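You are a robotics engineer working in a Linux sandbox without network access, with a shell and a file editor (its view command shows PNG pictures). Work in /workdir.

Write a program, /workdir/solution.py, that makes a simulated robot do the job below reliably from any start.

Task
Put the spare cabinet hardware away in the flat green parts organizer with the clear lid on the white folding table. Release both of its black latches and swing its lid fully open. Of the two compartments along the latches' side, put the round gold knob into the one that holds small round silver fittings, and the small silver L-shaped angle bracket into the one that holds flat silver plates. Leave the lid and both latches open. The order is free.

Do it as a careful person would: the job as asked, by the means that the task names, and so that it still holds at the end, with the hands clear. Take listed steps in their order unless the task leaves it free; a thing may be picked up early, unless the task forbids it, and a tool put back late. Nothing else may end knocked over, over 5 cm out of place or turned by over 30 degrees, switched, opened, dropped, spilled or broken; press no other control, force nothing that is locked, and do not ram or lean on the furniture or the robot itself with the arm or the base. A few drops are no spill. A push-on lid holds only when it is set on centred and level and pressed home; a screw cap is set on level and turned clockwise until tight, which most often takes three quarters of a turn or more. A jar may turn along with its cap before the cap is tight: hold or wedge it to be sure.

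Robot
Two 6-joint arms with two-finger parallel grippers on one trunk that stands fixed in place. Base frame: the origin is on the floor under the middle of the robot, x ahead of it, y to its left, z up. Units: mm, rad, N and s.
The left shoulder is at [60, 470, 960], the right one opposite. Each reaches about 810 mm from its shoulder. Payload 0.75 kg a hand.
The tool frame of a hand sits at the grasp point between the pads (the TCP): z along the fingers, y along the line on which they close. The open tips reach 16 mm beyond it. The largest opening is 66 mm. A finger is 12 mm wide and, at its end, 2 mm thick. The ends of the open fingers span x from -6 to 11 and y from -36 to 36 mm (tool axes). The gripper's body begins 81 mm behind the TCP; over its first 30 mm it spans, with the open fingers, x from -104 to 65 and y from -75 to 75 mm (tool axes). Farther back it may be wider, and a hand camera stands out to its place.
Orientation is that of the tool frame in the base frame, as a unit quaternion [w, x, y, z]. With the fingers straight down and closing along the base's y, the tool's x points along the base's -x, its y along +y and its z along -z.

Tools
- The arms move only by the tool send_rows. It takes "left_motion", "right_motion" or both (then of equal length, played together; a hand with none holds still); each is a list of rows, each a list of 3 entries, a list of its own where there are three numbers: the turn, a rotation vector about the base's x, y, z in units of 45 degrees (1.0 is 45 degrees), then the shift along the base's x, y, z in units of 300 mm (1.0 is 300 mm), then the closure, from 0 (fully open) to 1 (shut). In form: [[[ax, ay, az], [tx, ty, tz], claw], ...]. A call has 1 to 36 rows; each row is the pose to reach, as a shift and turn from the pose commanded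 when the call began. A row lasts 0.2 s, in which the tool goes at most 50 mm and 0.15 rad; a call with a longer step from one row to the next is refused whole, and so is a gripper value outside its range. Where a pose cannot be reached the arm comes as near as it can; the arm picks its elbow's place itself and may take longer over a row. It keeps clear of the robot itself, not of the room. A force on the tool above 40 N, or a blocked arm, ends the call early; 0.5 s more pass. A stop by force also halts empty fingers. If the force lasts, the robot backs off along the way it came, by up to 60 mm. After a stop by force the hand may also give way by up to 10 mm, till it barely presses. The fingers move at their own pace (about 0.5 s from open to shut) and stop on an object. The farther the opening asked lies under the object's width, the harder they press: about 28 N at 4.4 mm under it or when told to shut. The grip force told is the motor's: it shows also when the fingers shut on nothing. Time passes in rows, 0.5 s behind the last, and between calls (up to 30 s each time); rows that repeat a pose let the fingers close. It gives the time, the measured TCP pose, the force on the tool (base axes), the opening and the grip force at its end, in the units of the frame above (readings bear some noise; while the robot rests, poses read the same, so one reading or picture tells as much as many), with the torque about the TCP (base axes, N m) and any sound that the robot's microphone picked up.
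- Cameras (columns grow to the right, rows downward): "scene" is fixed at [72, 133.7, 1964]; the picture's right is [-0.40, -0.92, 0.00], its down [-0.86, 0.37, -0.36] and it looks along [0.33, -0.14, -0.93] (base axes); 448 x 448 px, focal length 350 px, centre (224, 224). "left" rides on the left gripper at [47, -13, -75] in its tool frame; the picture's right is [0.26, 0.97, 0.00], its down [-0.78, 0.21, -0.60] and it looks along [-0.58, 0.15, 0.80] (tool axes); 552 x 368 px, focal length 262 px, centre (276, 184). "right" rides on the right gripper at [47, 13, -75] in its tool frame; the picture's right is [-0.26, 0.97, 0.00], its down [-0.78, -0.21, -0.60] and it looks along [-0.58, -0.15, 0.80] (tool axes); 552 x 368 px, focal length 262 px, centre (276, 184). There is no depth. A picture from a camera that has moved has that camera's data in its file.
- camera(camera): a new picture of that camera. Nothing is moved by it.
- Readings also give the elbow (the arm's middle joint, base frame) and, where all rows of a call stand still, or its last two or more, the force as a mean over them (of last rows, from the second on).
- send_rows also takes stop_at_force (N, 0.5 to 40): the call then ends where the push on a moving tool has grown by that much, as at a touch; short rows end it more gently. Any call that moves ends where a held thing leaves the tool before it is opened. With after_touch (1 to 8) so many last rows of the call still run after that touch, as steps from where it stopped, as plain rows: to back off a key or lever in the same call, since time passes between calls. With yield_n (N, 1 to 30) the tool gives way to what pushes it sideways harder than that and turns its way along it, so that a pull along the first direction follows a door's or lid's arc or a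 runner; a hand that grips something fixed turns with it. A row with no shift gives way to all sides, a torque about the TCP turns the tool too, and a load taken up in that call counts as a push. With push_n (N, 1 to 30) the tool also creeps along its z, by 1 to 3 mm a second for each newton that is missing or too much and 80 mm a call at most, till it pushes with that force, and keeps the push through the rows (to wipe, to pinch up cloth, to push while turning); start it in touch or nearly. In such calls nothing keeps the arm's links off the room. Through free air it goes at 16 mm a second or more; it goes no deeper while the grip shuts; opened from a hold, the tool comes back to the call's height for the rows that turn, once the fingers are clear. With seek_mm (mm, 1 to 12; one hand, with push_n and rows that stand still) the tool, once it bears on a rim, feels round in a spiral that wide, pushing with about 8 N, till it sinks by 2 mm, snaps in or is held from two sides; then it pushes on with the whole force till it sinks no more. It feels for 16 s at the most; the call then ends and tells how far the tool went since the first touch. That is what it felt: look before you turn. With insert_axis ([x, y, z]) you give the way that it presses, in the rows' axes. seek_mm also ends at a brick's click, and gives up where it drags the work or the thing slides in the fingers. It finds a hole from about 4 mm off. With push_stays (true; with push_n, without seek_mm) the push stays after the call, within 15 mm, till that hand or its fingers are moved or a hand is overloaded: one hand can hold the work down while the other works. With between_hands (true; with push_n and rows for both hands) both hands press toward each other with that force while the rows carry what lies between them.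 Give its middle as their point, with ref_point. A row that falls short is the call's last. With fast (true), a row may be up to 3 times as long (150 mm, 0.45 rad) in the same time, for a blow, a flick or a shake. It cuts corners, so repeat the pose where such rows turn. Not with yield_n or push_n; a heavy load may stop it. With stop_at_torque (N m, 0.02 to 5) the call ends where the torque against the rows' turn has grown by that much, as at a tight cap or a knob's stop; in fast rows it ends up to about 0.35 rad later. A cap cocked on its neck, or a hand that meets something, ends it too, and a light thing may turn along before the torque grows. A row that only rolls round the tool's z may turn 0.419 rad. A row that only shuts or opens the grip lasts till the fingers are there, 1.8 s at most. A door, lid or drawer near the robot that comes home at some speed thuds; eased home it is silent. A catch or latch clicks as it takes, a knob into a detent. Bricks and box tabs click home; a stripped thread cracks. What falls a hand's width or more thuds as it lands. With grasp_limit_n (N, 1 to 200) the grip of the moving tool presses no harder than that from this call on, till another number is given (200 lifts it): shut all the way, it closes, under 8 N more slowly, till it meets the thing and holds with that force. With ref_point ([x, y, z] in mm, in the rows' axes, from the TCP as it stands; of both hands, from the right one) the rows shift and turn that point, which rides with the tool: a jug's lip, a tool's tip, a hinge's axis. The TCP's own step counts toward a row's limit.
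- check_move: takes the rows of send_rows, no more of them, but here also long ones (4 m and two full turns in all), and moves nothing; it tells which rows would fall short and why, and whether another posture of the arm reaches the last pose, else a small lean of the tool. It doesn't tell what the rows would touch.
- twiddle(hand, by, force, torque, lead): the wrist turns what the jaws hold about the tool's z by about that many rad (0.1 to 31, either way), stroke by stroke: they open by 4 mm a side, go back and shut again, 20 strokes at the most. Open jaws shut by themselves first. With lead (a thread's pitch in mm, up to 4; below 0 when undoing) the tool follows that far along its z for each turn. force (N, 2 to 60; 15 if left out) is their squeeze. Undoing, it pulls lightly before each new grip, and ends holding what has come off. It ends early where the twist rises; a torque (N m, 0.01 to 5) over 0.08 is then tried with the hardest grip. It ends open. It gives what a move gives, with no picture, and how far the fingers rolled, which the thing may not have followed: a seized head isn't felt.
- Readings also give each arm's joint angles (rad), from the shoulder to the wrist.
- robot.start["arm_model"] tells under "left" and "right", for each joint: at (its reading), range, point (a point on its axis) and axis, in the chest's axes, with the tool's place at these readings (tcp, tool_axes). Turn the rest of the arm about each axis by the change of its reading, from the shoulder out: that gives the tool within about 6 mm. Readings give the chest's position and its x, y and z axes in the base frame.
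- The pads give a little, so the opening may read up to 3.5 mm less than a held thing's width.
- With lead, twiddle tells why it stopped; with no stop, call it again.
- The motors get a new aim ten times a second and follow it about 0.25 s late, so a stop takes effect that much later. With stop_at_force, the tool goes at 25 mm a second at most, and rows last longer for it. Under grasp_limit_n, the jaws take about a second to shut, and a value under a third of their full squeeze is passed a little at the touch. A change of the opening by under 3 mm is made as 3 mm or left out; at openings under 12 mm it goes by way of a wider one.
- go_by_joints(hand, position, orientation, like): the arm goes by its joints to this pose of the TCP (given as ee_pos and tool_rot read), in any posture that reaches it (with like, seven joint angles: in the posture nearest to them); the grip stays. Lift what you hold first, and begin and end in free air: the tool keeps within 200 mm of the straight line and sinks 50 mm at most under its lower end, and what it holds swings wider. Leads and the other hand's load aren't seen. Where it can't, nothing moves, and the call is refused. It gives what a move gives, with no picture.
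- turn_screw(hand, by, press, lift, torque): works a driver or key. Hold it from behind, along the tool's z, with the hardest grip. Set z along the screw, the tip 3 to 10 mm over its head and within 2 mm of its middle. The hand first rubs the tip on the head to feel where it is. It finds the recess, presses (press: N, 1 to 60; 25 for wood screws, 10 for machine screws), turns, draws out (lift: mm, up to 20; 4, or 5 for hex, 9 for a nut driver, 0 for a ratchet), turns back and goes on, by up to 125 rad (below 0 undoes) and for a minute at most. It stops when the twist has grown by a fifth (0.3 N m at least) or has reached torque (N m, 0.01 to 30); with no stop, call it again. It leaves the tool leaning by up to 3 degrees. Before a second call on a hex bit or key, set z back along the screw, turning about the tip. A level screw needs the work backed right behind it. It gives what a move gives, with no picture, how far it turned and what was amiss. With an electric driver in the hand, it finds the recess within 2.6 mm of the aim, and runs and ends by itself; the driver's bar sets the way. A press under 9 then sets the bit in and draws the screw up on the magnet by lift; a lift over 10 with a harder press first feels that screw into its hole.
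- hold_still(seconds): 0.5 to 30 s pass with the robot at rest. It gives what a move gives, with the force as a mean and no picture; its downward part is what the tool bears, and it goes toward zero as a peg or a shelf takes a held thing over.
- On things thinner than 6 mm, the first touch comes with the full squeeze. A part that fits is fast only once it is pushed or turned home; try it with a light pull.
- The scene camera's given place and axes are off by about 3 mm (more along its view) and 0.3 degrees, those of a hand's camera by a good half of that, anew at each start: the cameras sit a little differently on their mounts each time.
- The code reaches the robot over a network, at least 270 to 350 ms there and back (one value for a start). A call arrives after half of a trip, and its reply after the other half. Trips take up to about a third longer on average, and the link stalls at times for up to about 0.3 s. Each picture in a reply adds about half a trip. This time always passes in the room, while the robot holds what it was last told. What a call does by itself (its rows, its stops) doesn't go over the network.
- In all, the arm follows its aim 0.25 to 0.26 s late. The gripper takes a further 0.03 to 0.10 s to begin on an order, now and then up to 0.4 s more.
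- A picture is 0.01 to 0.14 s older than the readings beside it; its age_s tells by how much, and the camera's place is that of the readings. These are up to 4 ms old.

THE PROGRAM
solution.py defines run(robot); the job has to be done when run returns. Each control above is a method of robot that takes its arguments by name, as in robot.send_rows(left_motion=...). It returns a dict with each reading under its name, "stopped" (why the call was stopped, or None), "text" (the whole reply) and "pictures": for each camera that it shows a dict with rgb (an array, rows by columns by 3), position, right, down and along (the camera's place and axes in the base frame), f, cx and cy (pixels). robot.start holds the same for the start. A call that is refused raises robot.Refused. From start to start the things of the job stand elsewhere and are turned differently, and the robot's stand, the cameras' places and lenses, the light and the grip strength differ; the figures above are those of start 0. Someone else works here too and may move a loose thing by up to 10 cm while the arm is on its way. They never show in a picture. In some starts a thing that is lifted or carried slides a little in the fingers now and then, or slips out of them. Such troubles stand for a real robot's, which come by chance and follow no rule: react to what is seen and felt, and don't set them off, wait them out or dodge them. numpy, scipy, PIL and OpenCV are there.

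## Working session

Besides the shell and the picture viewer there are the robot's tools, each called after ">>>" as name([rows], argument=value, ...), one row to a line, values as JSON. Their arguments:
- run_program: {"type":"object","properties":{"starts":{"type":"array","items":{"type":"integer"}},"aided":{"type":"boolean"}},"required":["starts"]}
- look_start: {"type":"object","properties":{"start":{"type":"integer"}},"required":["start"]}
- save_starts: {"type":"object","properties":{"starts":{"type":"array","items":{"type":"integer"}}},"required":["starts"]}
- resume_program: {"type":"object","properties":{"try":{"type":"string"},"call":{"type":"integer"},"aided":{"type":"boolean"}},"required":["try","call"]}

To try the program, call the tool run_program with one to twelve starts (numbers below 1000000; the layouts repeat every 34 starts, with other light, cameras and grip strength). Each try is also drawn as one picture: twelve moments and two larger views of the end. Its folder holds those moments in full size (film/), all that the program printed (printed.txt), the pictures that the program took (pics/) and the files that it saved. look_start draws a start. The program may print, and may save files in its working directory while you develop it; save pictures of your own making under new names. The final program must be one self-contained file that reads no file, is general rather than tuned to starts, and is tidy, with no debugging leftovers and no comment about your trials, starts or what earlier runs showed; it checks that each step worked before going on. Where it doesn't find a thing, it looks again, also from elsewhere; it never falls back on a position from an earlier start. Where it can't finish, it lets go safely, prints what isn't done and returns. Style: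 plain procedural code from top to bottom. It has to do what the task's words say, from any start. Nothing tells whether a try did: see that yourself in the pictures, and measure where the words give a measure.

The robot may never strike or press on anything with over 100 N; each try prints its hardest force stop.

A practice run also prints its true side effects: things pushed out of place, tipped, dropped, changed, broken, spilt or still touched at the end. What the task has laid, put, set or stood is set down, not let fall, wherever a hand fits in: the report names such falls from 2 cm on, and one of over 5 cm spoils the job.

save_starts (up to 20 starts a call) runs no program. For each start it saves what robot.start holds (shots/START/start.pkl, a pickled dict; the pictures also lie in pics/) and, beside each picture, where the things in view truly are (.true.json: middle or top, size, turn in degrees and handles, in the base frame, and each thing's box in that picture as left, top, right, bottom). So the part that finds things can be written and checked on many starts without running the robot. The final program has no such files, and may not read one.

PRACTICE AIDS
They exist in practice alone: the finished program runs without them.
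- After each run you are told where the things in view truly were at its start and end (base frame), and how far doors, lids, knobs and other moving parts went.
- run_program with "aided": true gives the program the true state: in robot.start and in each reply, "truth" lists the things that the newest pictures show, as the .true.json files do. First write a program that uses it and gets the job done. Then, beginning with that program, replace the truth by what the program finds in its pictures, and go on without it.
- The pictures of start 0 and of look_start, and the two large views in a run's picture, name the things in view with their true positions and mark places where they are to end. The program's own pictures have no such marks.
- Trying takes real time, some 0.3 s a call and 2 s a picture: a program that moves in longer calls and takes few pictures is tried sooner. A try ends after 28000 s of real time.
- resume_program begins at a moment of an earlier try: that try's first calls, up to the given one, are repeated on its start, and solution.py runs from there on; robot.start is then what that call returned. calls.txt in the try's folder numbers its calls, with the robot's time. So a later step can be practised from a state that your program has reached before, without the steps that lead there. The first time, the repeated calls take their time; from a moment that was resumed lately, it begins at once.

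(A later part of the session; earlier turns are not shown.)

>>> run_program(starts=[37,60,58,66,52,39], aided=true)

```text
start 37: the program ran to its end; ended at 745 s after 383 calls; force stops 0; side effects: none; picture: runs/048_start37/film.png
truly, at the start (base frame, mm): organizer left latch middle [600.0, -196.0, 957.0], turned to 0.0 degrees (shut 0.0, open 60.0); organizer right latch middle [518.0, -96.0, 957.0], turned to 0.0 degrees (shut 0.0, open 60.0); organizer lid middle [437.0, -246.0, 970.0], turned to -0.0 degrees (shut 0.0, open 105.0); brass cabinet knob middle [444.0, 15.0, 893.0], turned -28.0 degrees; organizer's front right compartment top [458.0, -155.0, 884.0], turned 131.0 degrees; angle bracket middle [345.0, 3.0, 900.0], turned -180.0 degrees; organizer's front left compartment top [531.0, -243.0, 884.0], turned 131.0 degrees; impact driver middle [430.0, -500.0, 1018.0], turned 10.0 degrees; impact driver chuck middle [509.0, -486.0, 1071.0], turned to 0.0 degrees (shut 0.0, open 360.0); impact driver battery middle [435.0, -499.0, 908.0], turned 10.0 degrees; door damper middle [390.0, -364.0, 891.0], turned 131.0 degrees; plinth clip pack middle [450.0, 390.0, 896.0], turned 0.0 degrees; impact driver battery release catch middle [494.0, -489.0, 908.0], turned to -0.0 degrees (shut 0.0, open 14.0); green parts cup middle [370.0, 260.0, 935.0], turned -90.0 degrees; fluted dowel middle [330.0, -291.0, 889.0], turned 134.0 degrees; door damper middle [439.0, -324.0, 891.0], turned 133.0 degrees
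truly, at the end (base frame, mm): organizer left latch middle [570.0, -100.0, 941.0], turned to 60.0 degrees (shut 0.0, open 60.0); organizer right latch middle [460.0, -29.0, 941.0], turned to 60.0 degrees (shut 0.0, open 60.0); organizer lid middle [301.0, -398.0, 1108.0], turned to 102.1 degrees (shut 0.0, open 105.0); brass cabinet knob middle [406.0, -127.0, 897.0], turned 114.0 degrees; organizer's front right compartment top [407.0, -127.0, 884.0], turned 149.0 degrees; angle bracket middle [511.0, -184.0, 907.0], turned -100.0 degrees; organizer's front left compartment top [503.0, -189.0, 884.0], turned 149.0 degrees; impact driver middle [430.0, -500.0, 1018.0], turned 10.0 degrees; impact driver chuck middle [509.0, -486.0, 1071.0], turned to 0.0 degrees (shut 0.0, open 360.0); twist drill bit middle [350.0, -670.0, 884.0], turned -90.0 degrees; impact driver battery middle [435.0, -499.0, 908.0], turned 10.0 degrees; impact driver battery release catch middle [494.0, -489.0, 908.0], turned to -0.0 degrees (shut 0.0, open 14.0); lid middle [600.0, -690.0, 1120.0], turned -90.0 degrees; door damper middle [409.0, -345.0, 891.0], turned 149.0 degrees; fluted dowel middle [327.0, -293.0, 889.0], turned 151.0 degrees; plinth clip pack middle [450.0, 390.0, 896.0], turned 0.0 degrees
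truly, parts that move: organizer left latch turns from 0 (shut) to 60 (open) degrees: 0 at the start, 0 to 60 on the way, 60 at the end; organizer right latch turns from 0 (shut) to 60 (open) degrees: 0 at the start, 0 to 60 on the way, 60 at the end; organizer lid turns from 0 (shut) to 105 (open) degrees: -0 at the start, -0 to 105 on the way, 102.1 at the end; impact driver chuck turns from 0 (shut) to 360 (open) degrees: 0 at the start, 0 to 0 on the way, 0 at the end; impact driver battery release catch turns from 0 (shut) to 14 (open) degrees: -0 at the start, -0 to -0 on the way, -0 at the end; impact driver direction switch slides from 0 (shut) to 7 (open) mm: 0 at the start, 0 to 0 on the way, 0 at the end
cpu 150 t 739

start 60: the program ran to its end; ended at 715 s after 343 calls; force stops 0; side effects: none; picture: runs/048_start60/film.png
truly, at the start (base frame, mm): organizer left latch middle [478.0, -144.0, 957.0], turned to 0.0 degrees (shut 0.0, open 60.0); organizer right latch middle [559.0, -43.0, 957.0], turned to 0.0 degrees (shut 0.0, open 60.0); organizer lid middle [395.0, 5.0, 970.0], turned to -0.0 degrees (shut 0.0, open 105.0); brass cabinet knob middle [364.0, 255.0, 893.0], turned -137.0 degrees; angle bracket middle [288.0, 237.0, 900.0], turned 34.0 degrees; organizer's front left compartment top [417.0, -86.0, 884.0], turned 53.0 degrees; green parts cup middle [320.0, 510.0, 935.0], turned -90.0 degrees; lid middle [550.0, -440.0, 1120.0], turned -90.0 degrees; impact driver middle [380.0, -250.0, 1018.0], turned 10.0 degrees; cam fitting middle [304.0, 496.0, 890.0], turned -88.0 degrees; cam fitting middle [336.0, 494.0, 890.0], turned -93.0 degrees; cam fitting middle [305.0, 525.0, 890.0], turned -95.0 degrees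; cam fitting middle [335.0, 525.0, 890.0], turned -93.0 degrees; carpenter pencil middle [317.0, 430.0, 883.0], turned 0.0 degrees; twist drill bit middle [300.0, -420.0, 884.0], turned -90.0 degrees; impact driver chuck middle [459.0, -236.0, 1071.0], turned to 0.0 degrees (shut 0.0, open 360.0)
truly, at the end (base frame, mm): organizer left latch middle [427.0, -161.0, 941.0], turned to 60.0 degrees (shut 0.0, open 60.0); organizer right latch middle [539.0, -94.0, 941.0], turned to 58.4 degrees (shut 0.0, open 60.0); organizer lid middle [276.0, 219.0, 1105.0], turned to 105.0 degrees (shut 0.0, open 105.0); brass cabinet knob middle [474.0, 2.0, 897.0], turned 77.0 degrees; organizer's front right compartment top [475.0, -3.0, 884.0], turned 33.0 degrees; angle bracket middle [376.0, -54.0, 906.0], turned -133.0 degrees; organizer's front left compartment top [377.0, -61.0, 884.0], turned 33.0 degrees; green parts cup middle [320.0, 510.0, 935.0], turned -90.0 degrees; carpenter pencil middle [318.0, 430.0, 883.0], turned 0.0 degrees; plinth clip pack middle [398.0, 644.0, 896.0], turned 3.0 degrees; lid middle [550.0, -440.0, 1120.0], turned -90.0 degrees; twist drill bit middle [300.0, -420.0, 884.0], turned -90.0 degrees; impact driver direction switch middle [392.0, -252.0, 1039.0], slid to 0.0 (shut 0.0, open 7.0); impact driver middle [380.0, -250.0, 1018.0], turned 10.0 degrees; cup hinge middle [350.0, 350.0, 888.0], turned -30.0 degrees; water bottle middle [550.0, -440.0, 1001.0], turned -90.0 degrees
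truly, parts that move: organizer left latch turns from 0 (shut) to 60 (open) degrees: 0 at the start, 0 to 60 on the way, 60 at the end; organizer right latch turns from 0 (shut) to 60 (open) degrees: 0 at the start, 0 to 60 on the way, 58.4 at the end; organizer lid turns from 0 (shut) to 105 (open) degrees: -0 at the start, -0 to 105 on the way, 105 at the end; impact driver chuck turns from 0 (shut) to 360 (open) degrees: 0 at the start, 0 to 0 on the way, 0 at the end; open hinge carton front flap turns from 0 (shut) to 120 (open) degrees: 62 at the start, 60.8 to 62 on the way, 60.8 at the end; open hinge carton right flap turns from 0 (shut) to 120 (open) degrees: 92 at the start, 92 to 92.1 on the way, 92.1 at the end; impact driver battery release catch turns from 0 (shut) to 14 (open) degrees: -0 at the start, -0 to -0 on the way, -0 at the end; impact driver direction switch slides from 0 (shut) to 7 (open) mm: 0 at the start, 0 to 0 on the way, 0 at the end
cpu 169 t 708

start 58: the program ran to its end; ended at 641 s after 328 calls; force stops 0; side effects: none; picture: runs/048_start58/film.png
truly, at the start (base frame, mm): organizer left latch middle [445.0, -142.0, 957.0], turned to 0.0 degrees (shut 0.0, open 60.0); organizer right latch middle [575.0, -130.0, 957.0], turned to 0.0 degrees (shut 0.0, open 60.0); organizer lid middle [495.0, 21.0, 970.0], turned to -0.0 degrees (shut 0.0, open 105.0); brass cabinet knob middle [496.0, 242.0, 893.0], turned 1.0 degrees; organizer's front right compartment top [559.0, -47.0, 884.0], turned 7.0 degrees; angle bracket middle [372.0, 261.0, 900.0], turned 149.0 degrees; green parts cup middle [420.0, 510.0, 935.0], turned -90.0 degrees; twist drill bit middle [400.0, -420.0, 884.0], turned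 -90.0 degrees; cam fitting middle [436.0, 494.0, 890.0], turned -93.0 degrees; carpenter pencil middle [417.0, 430.0, 883.0], turned 0.0 degrees; cam fitting middle [435.0, 525.0, 890.0], turned -93.0 degrees; impact driver middle [480.0, -250.0, 1018.0], turned 10.0 degrees; impact driver direction switch middle [491.0, -252.0, 1039.0], slid to 0.0 (shut 0.0, open 7.0); cup hinge middle [450.0, 350.0, 888.0], turned -30.0 degrees; impact driver chuck middle [559.0, -236.0, 1071.0], turned to 0.0 degrees (shut 0.0, open 360.0); plinth clip pack middle [500.0, 640.0, 896.0], turned 0.0 degrees
truly, at the end (base frame, mm): organizer left latch middle [339.0, -144.0, 941.0], turned to 60.0 degrees (shut 0.0, open 60.0); organizer right latch middle [463.0, -182.0, 941.0], turned to 60.0 degrees (shut 0.0, open 60.0); organizer lid middle [518.0, 223.0, 1105.0], turned to 104.7 degrees (shut 0.0, open 105.0); brass cabinet knob middle [485.0, -74.0, 897.0], turned -21.0 degrees; organizer's front right compartment top [488.0, -73.0, 884.0], turned -15.0 degrees; angle bracket middle [370.0, -51.0, 906.0], turned -166.0 degrees; organizer's front left compartment top [379.0, -40.0, 884.0], turned -15.0 degrees; green parts cup middle [420.0, 510.0, 935.0], turned -90.0 degrees; twist drill bit middle [400.0, -420.0, 884.0], turned -90.0 degrees; carpenter pencil middle [417.0, 430.0, 883.0], turned 0.0 degrees; impact driver middle [480.0, -250.0, 1018.0], turned 10.0 degrees; impact driver direction switch middle [491.0, -252.0, 1039.0], slid to 0.0 (shut 0.0, open 7.0); cup hinge middle [450.0, 350.0, 888.0], turned -30.0 degrees
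truly, parts that move: organizer left latch turns from 0 (shut) to 60 (open) degrees: 0 at the start, 0 to 60 on the way, 60 at the end; organizer right latch turns from 0 (shut) to 60 (open) degrees: 0 at the start, 0 to 60 on the way, 60 at the end; organizer lid turns from 0 (shut) to 105 (open) degrees: -0 at the start, -0 to 104.7 on the way, 104.7 at the end; impact driver direction switch slides from 0 (shut) to 7 (open) mm: 0 at the start, 0 to 0 on the way, 0 at the end; impact driver chuck turns from 0 (shut) to 360 (open) degrees: 0 at the start, 0 to 0 on the way, 0 at the end; impact driver battery release catch turns from 0 (shut) to 14 (open) degrees: -0 at the start, -0 to -0 on the way, -0 at the end; impact driver trigger slides from 0 (shut) to 8 (open) mm: -0 at the start, -0 to -0 on the way, -0 at the end; open hinge carton front flap turns from 0 (shut) to 120 (open) degrees: 61.9 at the start, 61.1 to 61.9 on the way, 61.1 at the end
left latch 1 partly open
cpu 171 t 636

start 66: the program ran to its end; ended at 429 s after 217 calls; force stops 0; side effects: none; picture: runs/048_start66/film.png
truly, at the start (base frame, mm): organizer left latch middle [495.0, 124.0, 957.0], turned to 0.0 degrees (shut 0.0, open 60.0); organizer right latch middle [365.0, 114.0, 957.0], turned to 0.0 degrees (shut 0.0, open 60.0); organizer lid middle [442.0, -38.0, 970.0], turned to -0.0 degrees (shut 0.0, open 105.0); brass cabinet knob middle [392.0, 200.0, 893.0], turned -106.0 degrees; organizer's front right compartment top [379.0, 32.0, 884.0], turned -174.0 degrees; angle bracket middle [317.0, 217.0, 900.0], turned -116.0 degrees; organizer's front left compartment top [493.0, 40.0, 884.0], turned -174.0 degrees; green parts cup middle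 [370.0, 460.0, 935.0], turned -90.0 degrees; impact driver middle [430.0, -300.0, 1018.0], turned 10.0 degrees; cam fitting middle [355.0, 475.0, 890.0], turned -95.0 degrees; cam fitting middle [354.0, 446.0, 890.0], turned -88.0 degrees; twist drill bit middle [350.0, -470.0, 884.0], turned -90.0 degrees; cam fitting middle [385.0, 475.0, 890.0], turned -93.0 degrees; cam fitting middle [386.0, 444.0, 890.0], turned -93.0 degrees; impact driver chuck middle [509.0, -286.0, 1071.0], turned to 0.0 degrees (shut 0.0, open 360.0); carpenter pencil middle [367.0, 380.0, 883.0], turned 0.0 degrees
truly, at the end (base frame, mm): organizer left latch middle [483.0, 164.0, 941.0], turned to 60.0 degrees (shut 0.0, open 60.0); organizer right latch middle [354.0, 148.0, 941.0], turned to 60.0 degrees (shut 0.0, open 60.0); organizer lid middle [468.0, -237.0, 1108.0], turned to 102.2 degrees (shut 0.0, open 105.0); brass cabinet knob middle [380.0, 42.0, 897.0], turned -22.0 degrees; organizer's front right compartment top [376.0, 38.0, 884.0], turned -171.0 degrees; angle bracket middle [493.0, 54.0, 909.0], turned -118.0 degrees; organizer's front left compartment top [489.0, 52.0, 884.0], turned -171.0 degrees; green parts cup middle [370.0, 460.0, 935.0], turned -90.0 degrees; twist drill bit middle [350.0, -470.0, 884.0], turned -90.0 degrees; cam fitting middle [386.0, 444.0, 890.0], turned -93.0 degrees; impact driver middle [430.0, -300.0, 1018.0], turned 10.0 degrees; carpenter pencil middle [368.0, 380.0, 883.0], turned 0.0 degrees; lid middle [600.0, -490.0, 1120.0], turned -90.0 degrees; impact driver chuck middle [509.0, -286.0, 1071.0], turned to 0.0 degrees (shut 0.0, open 360.0); cup hinge middle [400.0, 300.0, 888.0], turned -30.0 degrees; water bottle middle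 [600.0, -490.0, 1001.0], turned -90.0 degrees
truly, parts that move: organizer left latch turns from 0 (shut) to 60 (open) degrees: 0 at the start, 0 to 60 on the way, 60 at the end; organizer right latch turns from 0 (shut) to 60 (open) degrees: 0 at the start, 0 to 60 on the way, 60 at the end; organizer lid turns from 0 (shut) to 105 (open) degrees: -0 at the start, -0 to 102.2 on the way, 102.2 at the end; impact driver chuck turns from 0 (shut) to 360 (open) degrees: 0 at the start, 0 to 0 on the way, 0 at the end; impact driver battery release catch turns from 0 (shut) to 14 (open) degrees: -0 at the start, -0 to -0 on the way, -0 at the end
left latch -1 partly open
cpu 103 t 424

start 52: the program ran to its end; ended at 348 s after 211 calls; force stops 0; side effects: none; picture: runs/048_start52/film.png
truly, at the start (base frame, mm): organizer left latch middle [261.0, 158.0, 957.0], turned to 0.0 degrees (shut 0.0, open 60.0); organizer right latch middle [305.0, 36.0, 957.0], turned to 0.0 degrees (shut 0.0, open 60.0); organizer lid middle [431.0, 151.0, 970.0], turned to -0.0 degrees (shut 0.0, open 105.0); brass cabinet knob middle [459.0, 429.0, 893.0], turned 104.0 degrees; organizer's front right compartment top [381.0, 72.0, 884.0], turned -68.0 degrees; angle bracket middle [381.0, 369.0, 900.0], turned -116.0 degrees; organizer's front left compartment top [342.0, 179.0, 884.0], turned -68.0 degrees; cup hinge middle [400.0, 500.0, 888.0], turned -30.0 degrees; carpenter pencil middle [367.0, 580.0, 883.0], turned 0.0 degrees; green parts cup middle [370.0, 660.0, 935.0], turned -90.0 degrees; cam fitting middle [355.0, 675.0, 890.0], turned -95.0 degrees; twist drill bit middle [350.0, -270.0, 884.0], turned -90.0 degrees; cam fitting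 middle [385.0, 675.0, 890.0], turned -93.0 degrees; hinge pack middle [540.0, 552.0, 893.0], turned 1.0 degrees; hinge pack middle [560.0, 575.0, 919.0], turned 9.0 degrees; hinge mounting plate middle [363.0, 213.0, 889.0], turned -65.0 degrees
truly, at the end (base frame, mm): organizer left latch middle [246.0, 144.0, 943.0], turned to 54.9 degrees (shut 0.0, open 60.0); organizer right latch middle [289.0, 21.0, 941.0], turned to 60.0 degrees (shut 0.0, open 60.0); organizer lid middle [641.0, 217.0, 1107.0], turned to 102.6 degrees (shut 0.0, open 105.0); brass cabinet knob middle [390.0, 64.0, 897.0], turned 60.0 degrees; organizer's front right compartment top [391.0, 67.0, 884.0], turned -68.0 degrees; angle bracket middle [354.0, 173.0, 909.0], turned -129.0 degrees; organizer's front left compartment top [352.0, 174.0, 884.0], turned -68.0 degrees; green parts cup middle [370.0, 660.0, 935.0], turned -90.0 degrees; carpenter pencil middle [367.0, 580.0, 883.0], turned 0.0 degrees; cup hinge middle [400.0, 500.0, 888.0], turned -30.0 degrees; plinth clip pack middle [450.0, 790.0, 896.0], turned 0.0 degrees; hinge pack middle [560.0, 575.0, 919.0], turned 9.0 degrees; hinge pack middle [540.0, 552.0, 893.0], turned 1.0 degrees; twist drill bit middle [350.0, -270.0, 884.0], turned -90.0 degrees
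truly, parts that move: organizer left latch turns from 0 (shut) to 60 (open) degrees: 0 at the start, 0 to 60 on the way, 54.9 at the end; organizer right latch turns from 0 (shut) to 60 (open) degrees: 0 at the start, 0 to 60 on the way, 60 at the end; organizer lid turns from 0 (shut) to 105 (open) degrees: -0 at the start, -0 to 102.6 on the way, 102.6 at the end; impact driver chuck turns from 0 (shut) to 360 (open) degrees: 0 at the start, 0 to 0 on the way, 0 at the end; impact driver direction switch slides from 0 (shut) to 7 (open) mm: 0 at the start, 0 to 0 on the way, 0 at the end; impact driver trigger slides from 0 (shut) to 8 (open) mm: -0 at the start, -0 to -0 on the way, -0 at the end
left latch -1 partly open
cpu 40 t 343

start 39: the program ran to its end; ended at 605 s after 317 calls; force stops 0; side effects: none; picture: runs/048_start39/film.png
truly, at the start (base frame, mm): organizer left latch middle [538.0, 50.0, 957.0], turned to 0.0 degrees (shut 0.0, open 60.0); organizer right latch middle [409.0, 42.0, 957.0], turned to 0.0 degrees (shut 0.0, open 60.0); organizer lid middle [483.0, -111.0, 970.0], turned to -0.0 degrees (shut 0.0, open 105.0); brass cabinet knob middle [393.0, 126.0, 893.0], turned 7.0 degrees; organizer's front right compartment top [422.0, -41.0, 884.0], turned -175.0 degrees; angle bracket middle [324.0, 111.0, 900.0], turned -96.0 degrees; organizer's front left compartment top [535.0, -34.0, 884.0], turned -175.0 degrees; impact driver middle [430.0, -400.0, 1018.0], turned 10.0 degrees; impact driver chuck middle [509.0, -386.0, 1071.0], turned to 0.0 degrees (shut 0.0, open 360.0); green parts cup middle [370.0, 360.0, 935.0], turned -90.0 degrees; cam fitting middle [355.0, 375.0, 890.0], turned -95.0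 degrees; impact driver battery middle [435.0, -399.0, 908.0], turned 10.0 degrees; twist drill bit middle [350.0, -570.0, 884.0], turned -90.0 degrees; cam fitting middle [385.0, 375.0, 890.0], turned -93.0 degrees; plinth clip pack middle [450.0, 490.0, 896.0], turned 0.0 degrees; cam fitting middle [354.0, 346.0, 890.0], turned -88.0 degrees
truly, at the end (base frame, mm): organizer left latch middle [489.0, 103.0, 943.0], turned to 55.7 degrees (shut 0.0, open 60.0); organizer right latch middle [362.0, 77.0, 941.0], turned to 60.0 degrees (shut 0.0, open 60.0); organizer lid middle [509.0, -304.0, 1105.0], turned to 105.0 degrees (shut 0.0, open 105.0); brass cabinet knob middle [392.0, -28.0, 897.0], turned -1.0 degrees; organizer's front right compartment top [393.0, -30.0, 884.0], turned -166.0 degrees; angle bracket middle [506.0, -7.0, 914.0], turned -139.0 degrees; organizer's front left compartment top [504.0, -6.0, 884.0], turned -166.0 degrees; impact driver middle [430.0, -400.0, 1018.0], turned 10.0 degrees; impact driver direction switch middle [441.0, -402.0, 1039.0], slid to 0.0 (shut 0.0, open 7.0); twist drill bit middle [350.0, -570.0, 884.0], turned -90.0 degrees; impact driver chuck middle [509.0, -386.0, 1071.0], turned to 0.0 degrees (shut 0.0, open 360.0); green parts cup middle [370.0, 360.0, 935.0], turned -90.0 degrees; impact driver battery middle [435.0, -399.0, 908.0], turned 10.0 degrees; impact driver battery release catch middle [494.0, -389.0, 908.0], turned to -0.0 degrees (shut 0.0, open 14.0)
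truly, parts that move: organizer left latch turns from 0 (shut) to 60 (open) degrees: 0 at the start, 0 to 55.7 on the way, 55.7 at the end; organizer right latch turns from 0 (shut) to 60 (open) degrees: 0 at the start, 0 to 60 on the way, 60 at the end; organizer lid turns from 0 (shut) to 105 (open) degrees: -0 at the start, -0 to 105 on the way, 105 at the end; impact driver chuck turns from 0 (shut) to 360 (open) degrees: 0 at the start, 0 to 0 on the way, 0 at the end; impact driver battery release catch turns from 0 (shut) to 14 (open) degrees: -0 at the start, -0 to -0 on the way, -0 at the end; impact driver direction switch slides from 0 (shut) to 7 (open) mm: 0 at the start, 0 to 0 on the way, 0 at the end; open hinge carton front flap turns from 0 (shut) to 120 (open) degrees: 62 at the start, 60.9 to 62 on the way, 60.9 at the end
left latch -1 partly open
cpu 203 t 600
```

```bash
cd /workdir; ls; cat mk; wc -l src/*.py; ls dev | tail -40; ls runs | tail -20
```

```text
dev
mk
pics
runs
shots
solution.py
src
start0
#!/bin/bash
cd /workdir; cat src/[0-9]*.py src/x_aid.py dev/$1.py > solution.py; python -c "import ast;ast.parse(open('/workdir/solution.py').read())"
   355 src/1_core.py
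   305 src/2_see.py
   143 src/3_plan.py
    41 src/4_act.py
   150 src/5_look.py
   160 src/6_latch.py
   175 src/7_lid.py
   284 src/8_carry.py
   347 src/9a_room.py
   151 src/9b_main.py
    68 src/x_aid.py
    56 src/x_off.py
  2235 total
ps7.pkl
ps8.pkl
ps9.pkl
r1.py
sheet0.png
sheet1.png
sheet2.png
src_031
t1.py
t2.py
t3.py
t4.py
t5.py
t6.py
tab.py
v1.py
v10.py
v11.py
v12.py
v13.py
v14.py
v15.py
v16.py
v17.py
v18.py
v19.py
v2.py
v20.py
v21.py
v22.py
v3.py
v4.py
v5.py
v6.py
v7.py
v8.py
v9.py
z.png
z0.png
zoom.py
042_start25
043_start28
043_start30
043_start31
043_start32
043_start33
043_start37
043_start47
043_start60
043_start82
044_start10
045_start14
046_start10
047_start13
048_start37
048_start39
048_start52
048_start58
048_start60
048_start66
```

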